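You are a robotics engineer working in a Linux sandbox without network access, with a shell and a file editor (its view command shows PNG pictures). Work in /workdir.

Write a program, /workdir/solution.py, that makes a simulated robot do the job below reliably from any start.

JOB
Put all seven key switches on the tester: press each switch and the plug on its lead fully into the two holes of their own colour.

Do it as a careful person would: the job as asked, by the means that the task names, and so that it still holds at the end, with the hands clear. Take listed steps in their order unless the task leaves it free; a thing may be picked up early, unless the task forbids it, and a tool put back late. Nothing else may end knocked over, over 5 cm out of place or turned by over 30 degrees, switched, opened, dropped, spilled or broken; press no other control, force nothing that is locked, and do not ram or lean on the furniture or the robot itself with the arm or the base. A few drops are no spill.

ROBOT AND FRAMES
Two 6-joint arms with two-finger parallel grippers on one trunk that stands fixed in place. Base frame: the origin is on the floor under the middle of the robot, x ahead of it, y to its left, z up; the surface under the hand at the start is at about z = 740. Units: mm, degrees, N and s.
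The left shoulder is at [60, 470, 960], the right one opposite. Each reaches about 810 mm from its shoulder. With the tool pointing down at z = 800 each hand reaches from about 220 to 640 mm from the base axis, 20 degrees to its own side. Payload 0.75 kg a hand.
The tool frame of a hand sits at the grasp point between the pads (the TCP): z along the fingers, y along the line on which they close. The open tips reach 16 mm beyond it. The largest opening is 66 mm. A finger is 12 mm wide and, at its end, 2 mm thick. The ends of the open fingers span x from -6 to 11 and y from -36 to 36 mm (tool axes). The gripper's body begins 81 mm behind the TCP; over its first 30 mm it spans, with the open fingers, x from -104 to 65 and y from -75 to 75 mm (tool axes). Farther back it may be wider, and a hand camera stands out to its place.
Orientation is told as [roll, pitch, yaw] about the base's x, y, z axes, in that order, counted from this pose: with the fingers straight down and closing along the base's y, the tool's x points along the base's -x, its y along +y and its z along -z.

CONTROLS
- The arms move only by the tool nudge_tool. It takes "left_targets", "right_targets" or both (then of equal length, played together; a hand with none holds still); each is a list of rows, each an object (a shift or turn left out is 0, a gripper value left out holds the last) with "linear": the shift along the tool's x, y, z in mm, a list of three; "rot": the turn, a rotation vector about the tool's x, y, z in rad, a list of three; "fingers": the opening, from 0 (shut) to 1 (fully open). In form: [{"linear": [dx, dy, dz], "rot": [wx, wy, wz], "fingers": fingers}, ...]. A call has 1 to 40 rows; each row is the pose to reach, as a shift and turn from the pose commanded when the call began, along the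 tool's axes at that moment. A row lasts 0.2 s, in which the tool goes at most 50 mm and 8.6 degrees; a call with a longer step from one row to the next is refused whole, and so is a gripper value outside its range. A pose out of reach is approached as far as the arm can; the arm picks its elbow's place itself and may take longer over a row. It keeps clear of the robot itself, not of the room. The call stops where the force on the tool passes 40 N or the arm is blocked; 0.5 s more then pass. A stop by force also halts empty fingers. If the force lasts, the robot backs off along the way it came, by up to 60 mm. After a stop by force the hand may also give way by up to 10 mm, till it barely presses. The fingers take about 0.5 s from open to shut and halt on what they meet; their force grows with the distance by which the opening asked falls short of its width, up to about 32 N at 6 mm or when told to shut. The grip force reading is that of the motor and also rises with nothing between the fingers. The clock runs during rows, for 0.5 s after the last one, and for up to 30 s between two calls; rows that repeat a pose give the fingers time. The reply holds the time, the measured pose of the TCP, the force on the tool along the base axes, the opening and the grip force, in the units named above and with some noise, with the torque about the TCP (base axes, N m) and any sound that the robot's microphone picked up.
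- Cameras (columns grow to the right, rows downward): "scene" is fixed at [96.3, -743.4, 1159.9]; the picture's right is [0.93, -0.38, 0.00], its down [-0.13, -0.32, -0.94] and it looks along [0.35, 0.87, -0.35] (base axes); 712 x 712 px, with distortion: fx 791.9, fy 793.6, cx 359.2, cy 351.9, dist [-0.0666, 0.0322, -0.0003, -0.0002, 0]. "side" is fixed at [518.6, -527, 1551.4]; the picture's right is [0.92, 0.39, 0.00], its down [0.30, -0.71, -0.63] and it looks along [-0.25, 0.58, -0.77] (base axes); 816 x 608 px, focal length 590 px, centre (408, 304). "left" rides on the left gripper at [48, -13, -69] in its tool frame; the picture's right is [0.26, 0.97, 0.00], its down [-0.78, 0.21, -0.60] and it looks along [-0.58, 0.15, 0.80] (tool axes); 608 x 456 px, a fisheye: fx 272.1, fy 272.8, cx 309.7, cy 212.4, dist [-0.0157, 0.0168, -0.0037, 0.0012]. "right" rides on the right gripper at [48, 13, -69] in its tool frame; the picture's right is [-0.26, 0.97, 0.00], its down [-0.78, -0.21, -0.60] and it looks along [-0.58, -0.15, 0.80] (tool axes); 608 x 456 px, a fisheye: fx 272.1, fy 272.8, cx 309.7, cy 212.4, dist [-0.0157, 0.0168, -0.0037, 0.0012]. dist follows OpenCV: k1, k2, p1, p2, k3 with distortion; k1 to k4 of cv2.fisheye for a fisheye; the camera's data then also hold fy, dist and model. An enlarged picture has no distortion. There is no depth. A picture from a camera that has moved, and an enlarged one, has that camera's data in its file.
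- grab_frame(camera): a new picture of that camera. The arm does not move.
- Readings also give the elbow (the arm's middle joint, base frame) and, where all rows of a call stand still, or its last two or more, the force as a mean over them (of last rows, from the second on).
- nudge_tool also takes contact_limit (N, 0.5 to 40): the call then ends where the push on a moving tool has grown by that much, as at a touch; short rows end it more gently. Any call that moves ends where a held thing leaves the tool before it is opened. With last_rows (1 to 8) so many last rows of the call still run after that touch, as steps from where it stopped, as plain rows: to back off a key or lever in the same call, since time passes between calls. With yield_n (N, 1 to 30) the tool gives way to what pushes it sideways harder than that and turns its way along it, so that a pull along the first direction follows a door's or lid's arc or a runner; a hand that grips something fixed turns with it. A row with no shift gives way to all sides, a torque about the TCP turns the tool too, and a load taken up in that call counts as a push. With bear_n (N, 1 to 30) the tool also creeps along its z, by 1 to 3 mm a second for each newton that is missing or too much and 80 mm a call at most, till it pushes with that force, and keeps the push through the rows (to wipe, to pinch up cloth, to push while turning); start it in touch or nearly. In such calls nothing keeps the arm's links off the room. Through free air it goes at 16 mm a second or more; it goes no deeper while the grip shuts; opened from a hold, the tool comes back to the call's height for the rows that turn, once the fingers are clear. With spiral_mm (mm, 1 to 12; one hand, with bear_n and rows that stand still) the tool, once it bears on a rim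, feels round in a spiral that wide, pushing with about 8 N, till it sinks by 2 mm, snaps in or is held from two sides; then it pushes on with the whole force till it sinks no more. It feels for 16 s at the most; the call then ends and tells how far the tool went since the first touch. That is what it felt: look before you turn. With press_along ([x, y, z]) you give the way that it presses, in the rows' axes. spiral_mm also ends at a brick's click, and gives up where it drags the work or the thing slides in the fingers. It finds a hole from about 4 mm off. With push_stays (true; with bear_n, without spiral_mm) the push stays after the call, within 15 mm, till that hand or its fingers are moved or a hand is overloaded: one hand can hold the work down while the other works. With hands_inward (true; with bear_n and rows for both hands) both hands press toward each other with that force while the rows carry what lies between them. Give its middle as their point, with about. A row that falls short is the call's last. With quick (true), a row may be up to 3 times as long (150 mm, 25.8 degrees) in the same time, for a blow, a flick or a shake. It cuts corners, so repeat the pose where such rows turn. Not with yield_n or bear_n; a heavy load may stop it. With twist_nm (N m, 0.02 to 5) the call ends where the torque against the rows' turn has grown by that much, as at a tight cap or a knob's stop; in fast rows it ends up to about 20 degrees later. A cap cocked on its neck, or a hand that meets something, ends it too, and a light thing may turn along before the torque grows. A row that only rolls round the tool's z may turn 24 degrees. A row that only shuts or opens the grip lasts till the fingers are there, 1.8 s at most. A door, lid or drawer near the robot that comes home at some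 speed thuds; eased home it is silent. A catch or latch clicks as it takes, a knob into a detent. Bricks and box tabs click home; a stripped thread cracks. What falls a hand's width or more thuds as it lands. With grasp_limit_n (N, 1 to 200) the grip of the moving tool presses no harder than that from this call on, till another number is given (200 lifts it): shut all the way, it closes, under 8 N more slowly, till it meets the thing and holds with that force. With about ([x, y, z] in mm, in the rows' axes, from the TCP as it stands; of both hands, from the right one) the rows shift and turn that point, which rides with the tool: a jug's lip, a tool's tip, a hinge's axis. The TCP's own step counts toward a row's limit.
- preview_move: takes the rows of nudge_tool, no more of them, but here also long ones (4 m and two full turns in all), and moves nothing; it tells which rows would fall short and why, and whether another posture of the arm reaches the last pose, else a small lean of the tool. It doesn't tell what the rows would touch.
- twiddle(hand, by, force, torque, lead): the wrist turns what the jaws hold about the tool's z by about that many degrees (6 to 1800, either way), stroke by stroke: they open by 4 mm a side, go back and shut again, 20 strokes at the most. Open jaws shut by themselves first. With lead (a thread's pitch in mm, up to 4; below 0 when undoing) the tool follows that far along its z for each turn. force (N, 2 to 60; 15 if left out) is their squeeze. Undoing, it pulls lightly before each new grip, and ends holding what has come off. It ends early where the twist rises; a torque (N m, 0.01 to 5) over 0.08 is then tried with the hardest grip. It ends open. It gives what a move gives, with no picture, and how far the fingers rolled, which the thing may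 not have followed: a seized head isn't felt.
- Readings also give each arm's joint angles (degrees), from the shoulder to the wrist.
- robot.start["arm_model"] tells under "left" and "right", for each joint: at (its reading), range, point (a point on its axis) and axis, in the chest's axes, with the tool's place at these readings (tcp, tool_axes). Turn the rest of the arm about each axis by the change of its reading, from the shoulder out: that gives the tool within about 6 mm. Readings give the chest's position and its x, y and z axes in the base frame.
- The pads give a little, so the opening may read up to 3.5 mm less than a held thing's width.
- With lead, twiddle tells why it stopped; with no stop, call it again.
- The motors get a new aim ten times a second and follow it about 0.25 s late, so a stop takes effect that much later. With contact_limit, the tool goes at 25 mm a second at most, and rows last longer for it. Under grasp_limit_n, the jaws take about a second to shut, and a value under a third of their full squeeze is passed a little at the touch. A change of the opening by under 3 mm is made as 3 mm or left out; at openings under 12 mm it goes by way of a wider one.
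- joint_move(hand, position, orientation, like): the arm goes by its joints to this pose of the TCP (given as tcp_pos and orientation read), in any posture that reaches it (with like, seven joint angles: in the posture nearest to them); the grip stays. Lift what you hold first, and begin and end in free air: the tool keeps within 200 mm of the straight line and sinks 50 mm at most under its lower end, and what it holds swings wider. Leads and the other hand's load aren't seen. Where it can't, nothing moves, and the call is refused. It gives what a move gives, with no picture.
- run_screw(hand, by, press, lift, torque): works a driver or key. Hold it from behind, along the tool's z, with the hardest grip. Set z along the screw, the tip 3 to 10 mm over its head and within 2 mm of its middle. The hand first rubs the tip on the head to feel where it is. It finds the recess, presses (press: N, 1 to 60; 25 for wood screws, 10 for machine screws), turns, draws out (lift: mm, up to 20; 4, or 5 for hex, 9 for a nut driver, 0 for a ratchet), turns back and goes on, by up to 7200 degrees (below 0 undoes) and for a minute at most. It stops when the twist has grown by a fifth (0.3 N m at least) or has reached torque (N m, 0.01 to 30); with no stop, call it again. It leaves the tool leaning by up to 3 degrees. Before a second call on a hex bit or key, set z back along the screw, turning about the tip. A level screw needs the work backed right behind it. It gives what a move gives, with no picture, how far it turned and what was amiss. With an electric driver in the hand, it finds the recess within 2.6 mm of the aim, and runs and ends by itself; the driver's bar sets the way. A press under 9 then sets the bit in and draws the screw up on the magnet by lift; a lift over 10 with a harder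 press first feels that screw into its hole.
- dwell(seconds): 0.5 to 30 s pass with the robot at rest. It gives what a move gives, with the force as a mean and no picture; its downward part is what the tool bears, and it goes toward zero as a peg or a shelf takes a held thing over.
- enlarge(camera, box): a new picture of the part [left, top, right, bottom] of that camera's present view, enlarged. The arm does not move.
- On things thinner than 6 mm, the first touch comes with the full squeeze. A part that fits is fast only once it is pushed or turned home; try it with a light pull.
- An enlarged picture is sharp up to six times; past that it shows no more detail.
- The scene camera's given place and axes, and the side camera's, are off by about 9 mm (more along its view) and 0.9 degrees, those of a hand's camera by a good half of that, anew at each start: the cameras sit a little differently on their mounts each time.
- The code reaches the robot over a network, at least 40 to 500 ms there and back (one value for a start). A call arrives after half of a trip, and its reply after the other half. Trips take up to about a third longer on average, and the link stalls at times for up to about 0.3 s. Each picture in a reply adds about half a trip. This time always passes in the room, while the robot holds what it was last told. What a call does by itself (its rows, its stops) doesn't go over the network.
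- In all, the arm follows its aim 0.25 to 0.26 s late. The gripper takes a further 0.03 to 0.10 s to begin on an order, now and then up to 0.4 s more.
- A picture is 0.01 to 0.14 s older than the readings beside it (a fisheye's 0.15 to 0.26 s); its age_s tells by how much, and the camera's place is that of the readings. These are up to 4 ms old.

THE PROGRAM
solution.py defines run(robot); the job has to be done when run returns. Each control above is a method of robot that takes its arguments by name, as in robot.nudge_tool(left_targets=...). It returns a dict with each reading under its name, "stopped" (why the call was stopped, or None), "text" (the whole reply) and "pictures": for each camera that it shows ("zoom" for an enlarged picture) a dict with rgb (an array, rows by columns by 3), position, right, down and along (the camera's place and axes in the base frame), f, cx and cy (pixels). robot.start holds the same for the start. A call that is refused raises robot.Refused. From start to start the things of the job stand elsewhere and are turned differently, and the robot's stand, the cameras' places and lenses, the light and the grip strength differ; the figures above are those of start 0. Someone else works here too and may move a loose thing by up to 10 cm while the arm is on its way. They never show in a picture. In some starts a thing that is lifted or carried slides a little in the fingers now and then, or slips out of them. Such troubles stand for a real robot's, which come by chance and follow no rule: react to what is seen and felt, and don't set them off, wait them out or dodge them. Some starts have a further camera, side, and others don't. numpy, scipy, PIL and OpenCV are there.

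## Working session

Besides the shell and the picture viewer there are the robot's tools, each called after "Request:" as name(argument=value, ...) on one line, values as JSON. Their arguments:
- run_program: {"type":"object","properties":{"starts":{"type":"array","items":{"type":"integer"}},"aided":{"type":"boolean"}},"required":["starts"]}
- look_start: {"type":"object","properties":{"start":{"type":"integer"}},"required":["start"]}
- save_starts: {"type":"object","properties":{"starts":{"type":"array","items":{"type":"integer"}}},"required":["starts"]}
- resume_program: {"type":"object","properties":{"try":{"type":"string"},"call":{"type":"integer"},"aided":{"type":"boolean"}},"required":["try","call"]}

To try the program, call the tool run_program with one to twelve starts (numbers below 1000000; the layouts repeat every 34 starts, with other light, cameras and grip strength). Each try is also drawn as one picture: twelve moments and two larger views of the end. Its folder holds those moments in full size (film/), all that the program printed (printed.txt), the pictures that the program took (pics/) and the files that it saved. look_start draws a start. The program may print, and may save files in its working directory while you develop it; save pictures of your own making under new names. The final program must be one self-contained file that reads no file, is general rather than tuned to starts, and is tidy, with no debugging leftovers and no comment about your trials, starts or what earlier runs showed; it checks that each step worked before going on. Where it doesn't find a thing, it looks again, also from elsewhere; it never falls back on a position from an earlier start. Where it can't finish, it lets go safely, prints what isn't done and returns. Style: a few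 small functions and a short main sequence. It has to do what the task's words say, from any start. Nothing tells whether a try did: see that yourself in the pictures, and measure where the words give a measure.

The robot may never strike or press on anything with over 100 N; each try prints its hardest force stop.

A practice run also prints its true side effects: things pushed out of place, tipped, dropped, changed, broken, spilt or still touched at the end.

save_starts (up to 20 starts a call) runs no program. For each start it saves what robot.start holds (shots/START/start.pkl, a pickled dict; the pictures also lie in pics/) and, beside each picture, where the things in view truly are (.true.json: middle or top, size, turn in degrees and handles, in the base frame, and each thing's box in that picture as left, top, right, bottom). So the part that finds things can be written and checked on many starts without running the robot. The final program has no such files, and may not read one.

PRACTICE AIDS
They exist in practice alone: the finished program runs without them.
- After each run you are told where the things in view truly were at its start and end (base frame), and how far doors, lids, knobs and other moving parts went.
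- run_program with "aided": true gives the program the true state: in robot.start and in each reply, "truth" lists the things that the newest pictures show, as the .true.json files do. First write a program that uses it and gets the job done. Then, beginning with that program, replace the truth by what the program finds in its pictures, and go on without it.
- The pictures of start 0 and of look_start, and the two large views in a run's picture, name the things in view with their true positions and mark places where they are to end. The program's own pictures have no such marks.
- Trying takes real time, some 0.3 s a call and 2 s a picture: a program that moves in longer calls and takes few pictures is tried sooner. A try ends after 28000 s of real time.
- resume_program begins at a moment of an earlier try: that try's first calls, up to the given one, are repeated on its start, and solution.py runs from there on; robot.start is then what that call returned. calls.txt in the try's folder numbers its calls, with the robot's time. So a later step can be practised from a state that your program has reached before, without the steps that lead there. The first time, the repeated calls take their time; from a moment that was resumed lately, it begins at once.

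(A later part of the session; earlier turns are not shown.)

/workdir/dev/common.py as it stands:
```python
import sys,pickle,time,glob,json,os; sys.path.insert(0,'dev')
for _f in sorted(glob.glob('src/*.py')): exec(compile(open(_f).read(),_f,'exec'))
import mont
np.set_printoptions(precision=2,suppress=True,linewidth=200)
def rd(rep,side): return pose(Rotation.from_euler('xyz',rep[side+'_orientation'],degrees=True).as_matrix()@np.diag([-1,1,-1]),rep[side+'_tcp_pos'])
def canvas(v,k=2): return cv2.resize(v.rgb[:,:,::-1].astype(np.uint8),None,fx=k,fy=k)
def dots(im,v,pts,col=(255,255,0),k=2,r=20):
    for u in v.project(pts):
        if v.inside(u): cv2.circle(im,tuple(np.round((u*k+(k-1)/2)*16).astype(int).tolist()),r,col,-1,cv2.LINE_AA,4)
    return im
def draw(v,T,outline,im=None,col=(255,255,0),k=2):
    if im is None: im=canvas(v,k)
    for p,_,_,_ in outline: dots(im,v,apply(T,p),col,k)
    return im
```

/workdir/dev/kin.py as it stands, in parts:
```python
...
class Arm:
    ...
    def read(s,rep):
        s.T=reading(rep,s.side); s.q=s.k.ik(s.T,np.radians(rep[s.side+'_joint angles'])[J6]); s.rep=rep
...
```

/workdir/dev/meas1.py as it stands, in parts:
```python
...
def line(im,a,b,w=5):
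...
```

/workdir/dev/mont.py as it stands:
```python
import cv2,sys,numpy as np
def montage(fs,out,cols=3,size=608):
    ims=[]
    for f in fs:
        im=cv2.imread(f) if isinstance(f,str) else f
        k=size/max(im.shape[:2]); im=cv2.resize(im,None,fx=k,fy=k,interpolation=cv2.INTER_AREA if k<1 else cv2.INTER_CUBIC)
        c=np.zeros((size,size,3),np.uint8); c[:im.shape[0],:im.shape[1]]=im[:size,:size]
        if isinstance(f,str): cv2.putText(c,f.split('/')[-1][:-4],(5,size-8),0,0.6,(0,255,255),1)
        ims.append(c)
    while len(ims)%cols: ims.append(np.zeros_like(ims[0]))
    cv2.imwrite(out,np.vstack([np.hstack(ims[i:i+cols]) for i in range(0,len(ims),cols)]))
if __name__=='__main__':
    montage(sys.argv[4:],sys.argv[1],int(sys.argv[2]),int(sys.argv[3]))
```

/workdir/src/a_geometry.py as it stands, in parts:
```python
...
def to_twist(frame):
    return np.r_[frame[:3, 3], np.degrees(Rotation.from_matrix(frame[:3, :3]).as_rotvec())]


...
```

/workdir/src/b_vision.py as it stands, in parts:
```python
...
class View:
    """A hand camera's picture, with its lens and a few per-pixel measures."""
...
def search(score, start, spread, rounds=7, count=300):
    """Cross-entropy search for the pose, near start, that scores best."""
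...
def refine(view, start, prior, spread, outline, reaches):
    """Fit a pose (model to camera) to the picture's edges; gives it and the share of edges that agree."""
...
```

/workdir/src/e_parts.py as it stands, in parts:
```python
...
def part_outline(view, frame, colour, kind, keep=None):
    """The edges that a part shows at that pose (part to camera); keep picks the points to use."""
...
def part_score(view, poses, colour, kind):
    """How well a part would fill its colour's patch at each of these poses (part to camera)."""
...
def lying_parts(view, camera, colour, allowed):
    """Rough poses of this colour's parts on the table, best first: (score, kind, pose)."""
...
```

View /workdir/tmp/a.png

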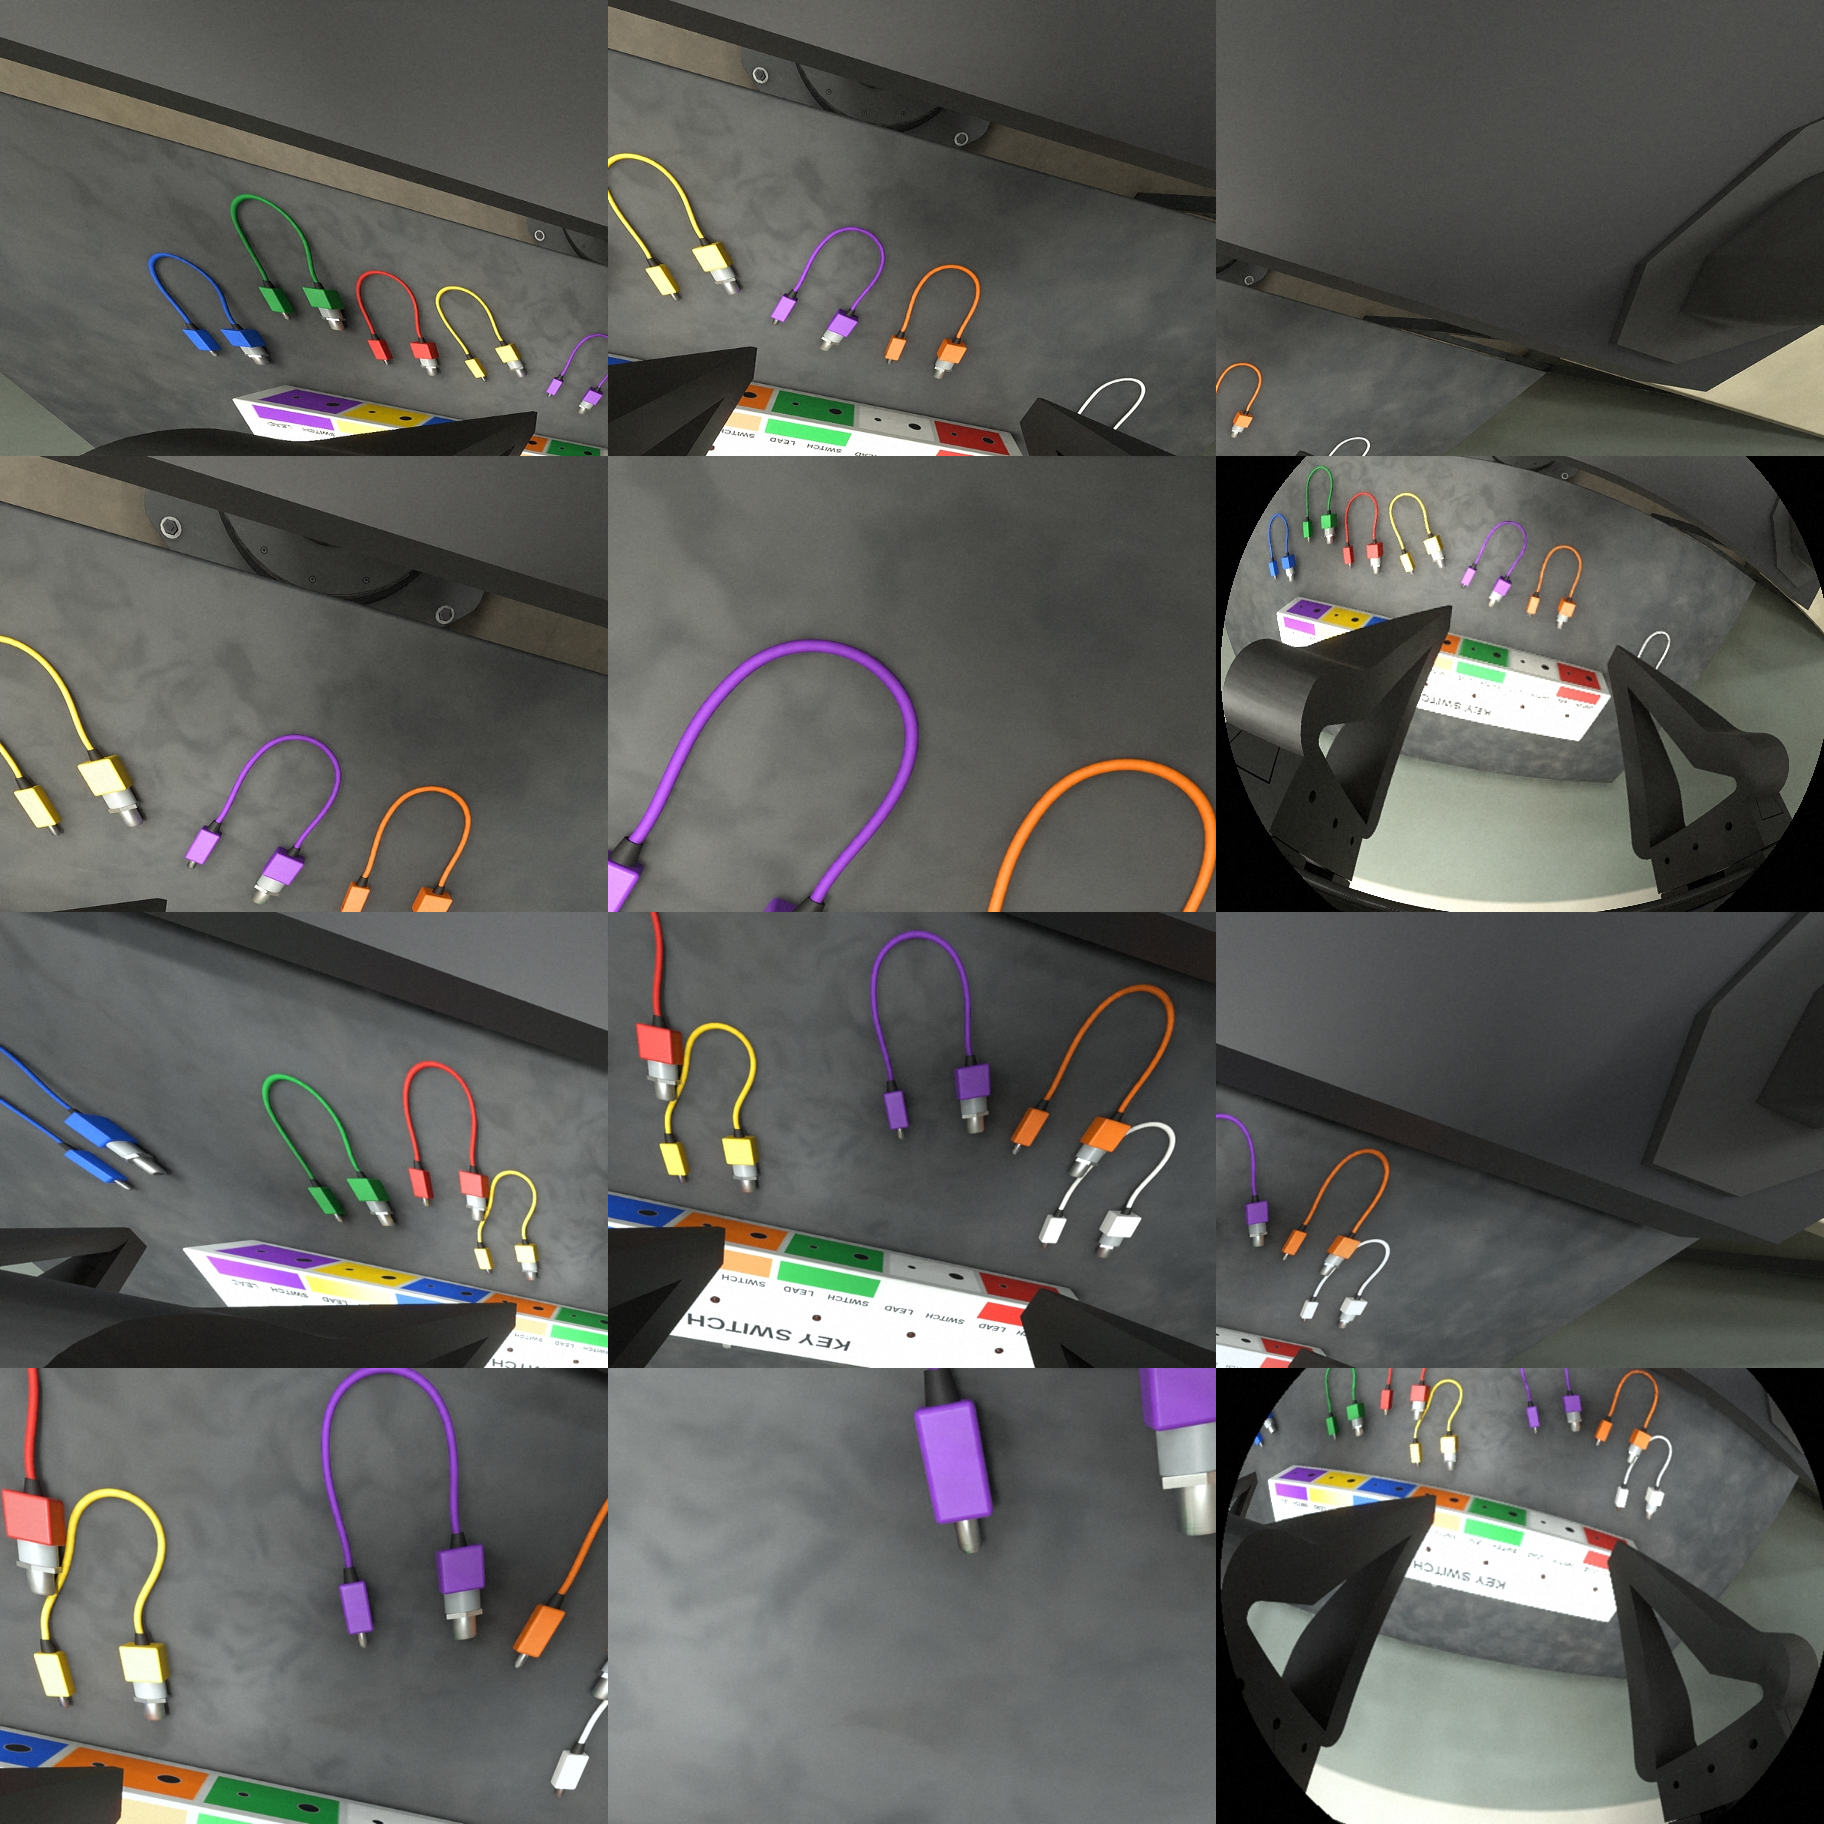

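```bash
cd /workdir; cat > dev/t_dim.py <<'E'
exec(open('dev/common.py').read())
def load(f):
    p=json.load(open(f+'.json')); p['rgb']=cv2.imread(f+'.png')[:,:,::-1]; return View(p)
ims=[]
for f,cols in (('runs/006_start0/pics/100_zoom',['green']),('runs/006_start0/pics/095_zoom',['green']),('runs/006_start0/pics/099_zoom',['green']),('runs/004_start0/pics/014_zoom',['green','red','blue']),('runs/004_start0/pics/015_zoom',['green','red','blue']),('runs/004_start0/pics/010_zoom',['green','red','blue'])):
    v=load(f); im=canvas(v)
    for c in cols:
        L=lying_parts(v,v.given,c,lambda p:p[...,0]<470)
        for r,k,P in L[:2]:
            if r<.6: continue
            F=inv(v.given)@P
            F,_=search(lambda p:part_score(v,p,c,k),F,(3,3,3,2,2,2))
            F,a=refine(v,F,F,(8,8,8,5,5,10),lambda f:part_outline(v,f,c,k),(10,6,3,3))
            print(f,c,k,r,a,to_twist(v.given@F))
            draw(v,F,part_outline(v,F,c,k),im,(255,0,255))
    ims.append(im)
mont.montage(ims,'tmp/a.png',3,700)
E
python3 dev/t_dim.py
```

```text
runs/006_start0/pics/100_zoom green plug 1.2694196215944145 0.7058824 [ 352.17 -177.52  734.99   -6.44    1.31  -25.64]
runs/006_start0/pics/100_zoom green plug 1.2150027722878607 0.7058824 [ 352.14 -177.59  735.04   -6.44    1.33  -25.61]
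runs/006_start0/pics/095_zoom green switch 1.2358700473821334 0.40489003 [ 381.2  -125.72  750.14    7.08   -1.31  155.73]
runs/006_start0/pics/095_zoom green switch 1.0703079202658965 0.6994653 [ 381.59 -125.94  749.11   -1.89   -2.8   -24.15]
runs/006_start0/pics/099_zoom green switch 1.178378140604991 0.41455358 [ 381.5  -127.37  749.24   -5.1     2.22  156.24]
runs/006_start0/pics/099_zoom green switch 1.1040373250329947 0.37467816 [ 381.24 -127.34  749.39   -5.07    2.14  154.73]
runs/004_start0/pics/014_zoom red plug 0.64530494721785 0.3573727 [427.89 -70.89 747.67  -1.5   -0.7  -92.64]
runs/004_start0/pics/014_zoom blue plug 1.0020860891700036 0.32956746 [ 402.67 -251.96  745.48    1.8    -3.56  112.27]
runs/004_start0/pics/014_zoom blue plug 0.9973093980810714 0.33028662 [ 402.68 -251.5   745.89    2.27   -4.96  111.43]
runs/004_start0/pics/015_zoom green switch 1.2673295284320791 0.49131346 [ 356.13 -144.2   750.4    -3.06    0.57  -25.87]
runs/004_start0/pics/015_zoom green switch 1.2670737408911765 0.44832093 [ 357.01 -142.83  749.88   -7.6     5.11  -19.61]
runs/004_start0/pics/015_zoom red plug 1.0084502991275754 0.14795455 [ 392.77 -100.58  747.81   -0.31   -0.31  -19.92]
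runs/004_start0/pics/015_zoom red plug 0.7700153077577865 0.05398711 [ 372.86  -99.23  743.99   -3.76   -1.22 -161.14]
runs/004_start0/pics/015_zoom blue plug 0.6323456743848168 0.44444445 [ 374.55 -251.14  745.73   -0.21    1.64   61.26]
runs/004_start0/pics/010_zoom red plug 0.7329215326404747 0.3569389 [428.31 -70.85 747.89  -1.49  -0.4  -92.85]
runs/004_start0/pics/010_zoom blue plug 0.9661502088867935 0.38699505 [ 403.28 -251.64  746.04    4.99   -1.41  111.91]
runs/004_start0/pics/010_zoom blue plug 0.9433613645147302 0.36872262 [ 403.32 -251.14  746.31    3.62   -1.22  111.71]
```

View /workdir/tmp/a.png

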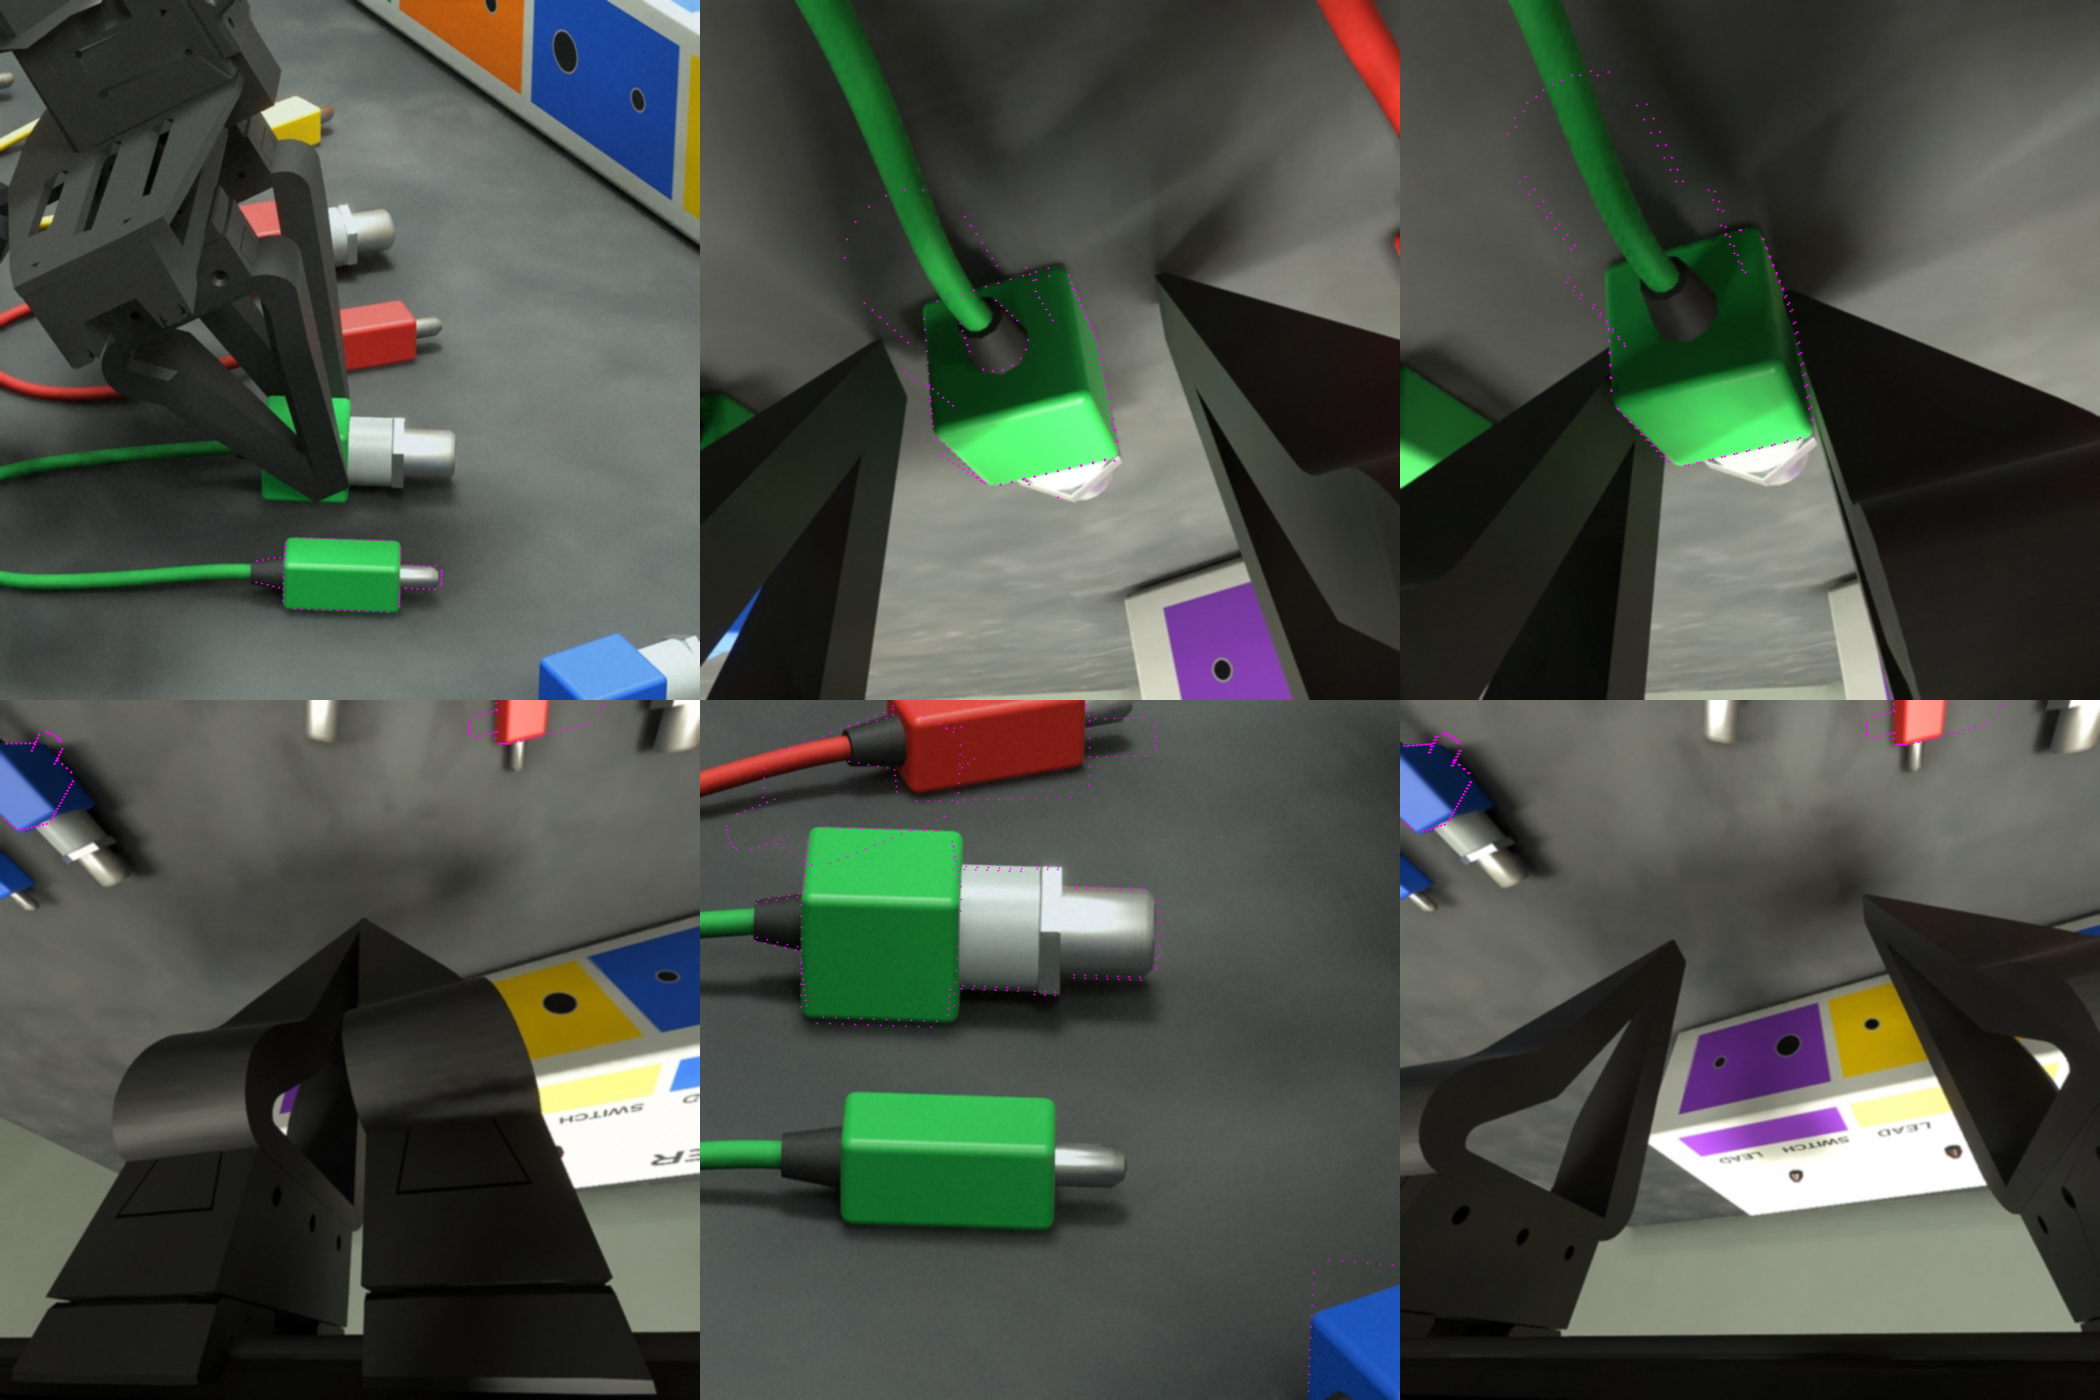

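```bash
cd /workdir; python3 - <<'E'
exec(open('dev/common.py').read())
def load(f):
    p=json.load(open(f+'.json')); p['rgb']=cv2.imread(f+'.png')[:,:,::-1]; return View(p)
v=load('runs/004_start0/pics/015_zoom')
print(v.focal,v.given[:3,3])
im=cv2.imread('runs/004_start0/pics/015_zoom.png')[90:480,20:430]
im=cv2.resize(im,None,fx=4,fy=4,interpolation=cv2.INTER_CUBIC)
for x in range(20,430,20): cv2.putText(im,str(x),((x-20)*4,12),0,.4,(0,255,255)); cv2.line(im,((x-20)*4,14),((x-20)*4,24),(0,255,255))
for y in range(100,480,20): cv2.putText(im,str(y),(12,(y-90)*4+4),0,.4,(0,255,255)); cv2.line(im,(0,(y-90)*4),(10,(y-90)*4),(0,255,255))
cv2.imwrite('tmp/a.png',im)
c=v.given[:3,3]
for n,p in(('sw',[386,-125,750]),('pl',[364,-173,746.5])):
    d=np.array(p)-c; z=d@v.given[:3,2]; print(n,'px/mm',v.focal[0]/z, 'axis in cam',v.given[:3,:3].T@[np.cos(np.radians(-27)),np.sin(np.radians(-27)),0], 'ray',v.given[:3,:3].T@d/z)
E
```

```text
[5604.1 5604.1] [  96.3 -743.4 1159.9]
sw px/mm 7.168887350946531 axis in cam [ 1.    0.03 -0.08] ray [0.05 0.19 1.  ]
pl px/mm 7.640676945979053 axis in cam [ 1.    0.03 -0.08] ray [0.05 0.23 1.  ]
```

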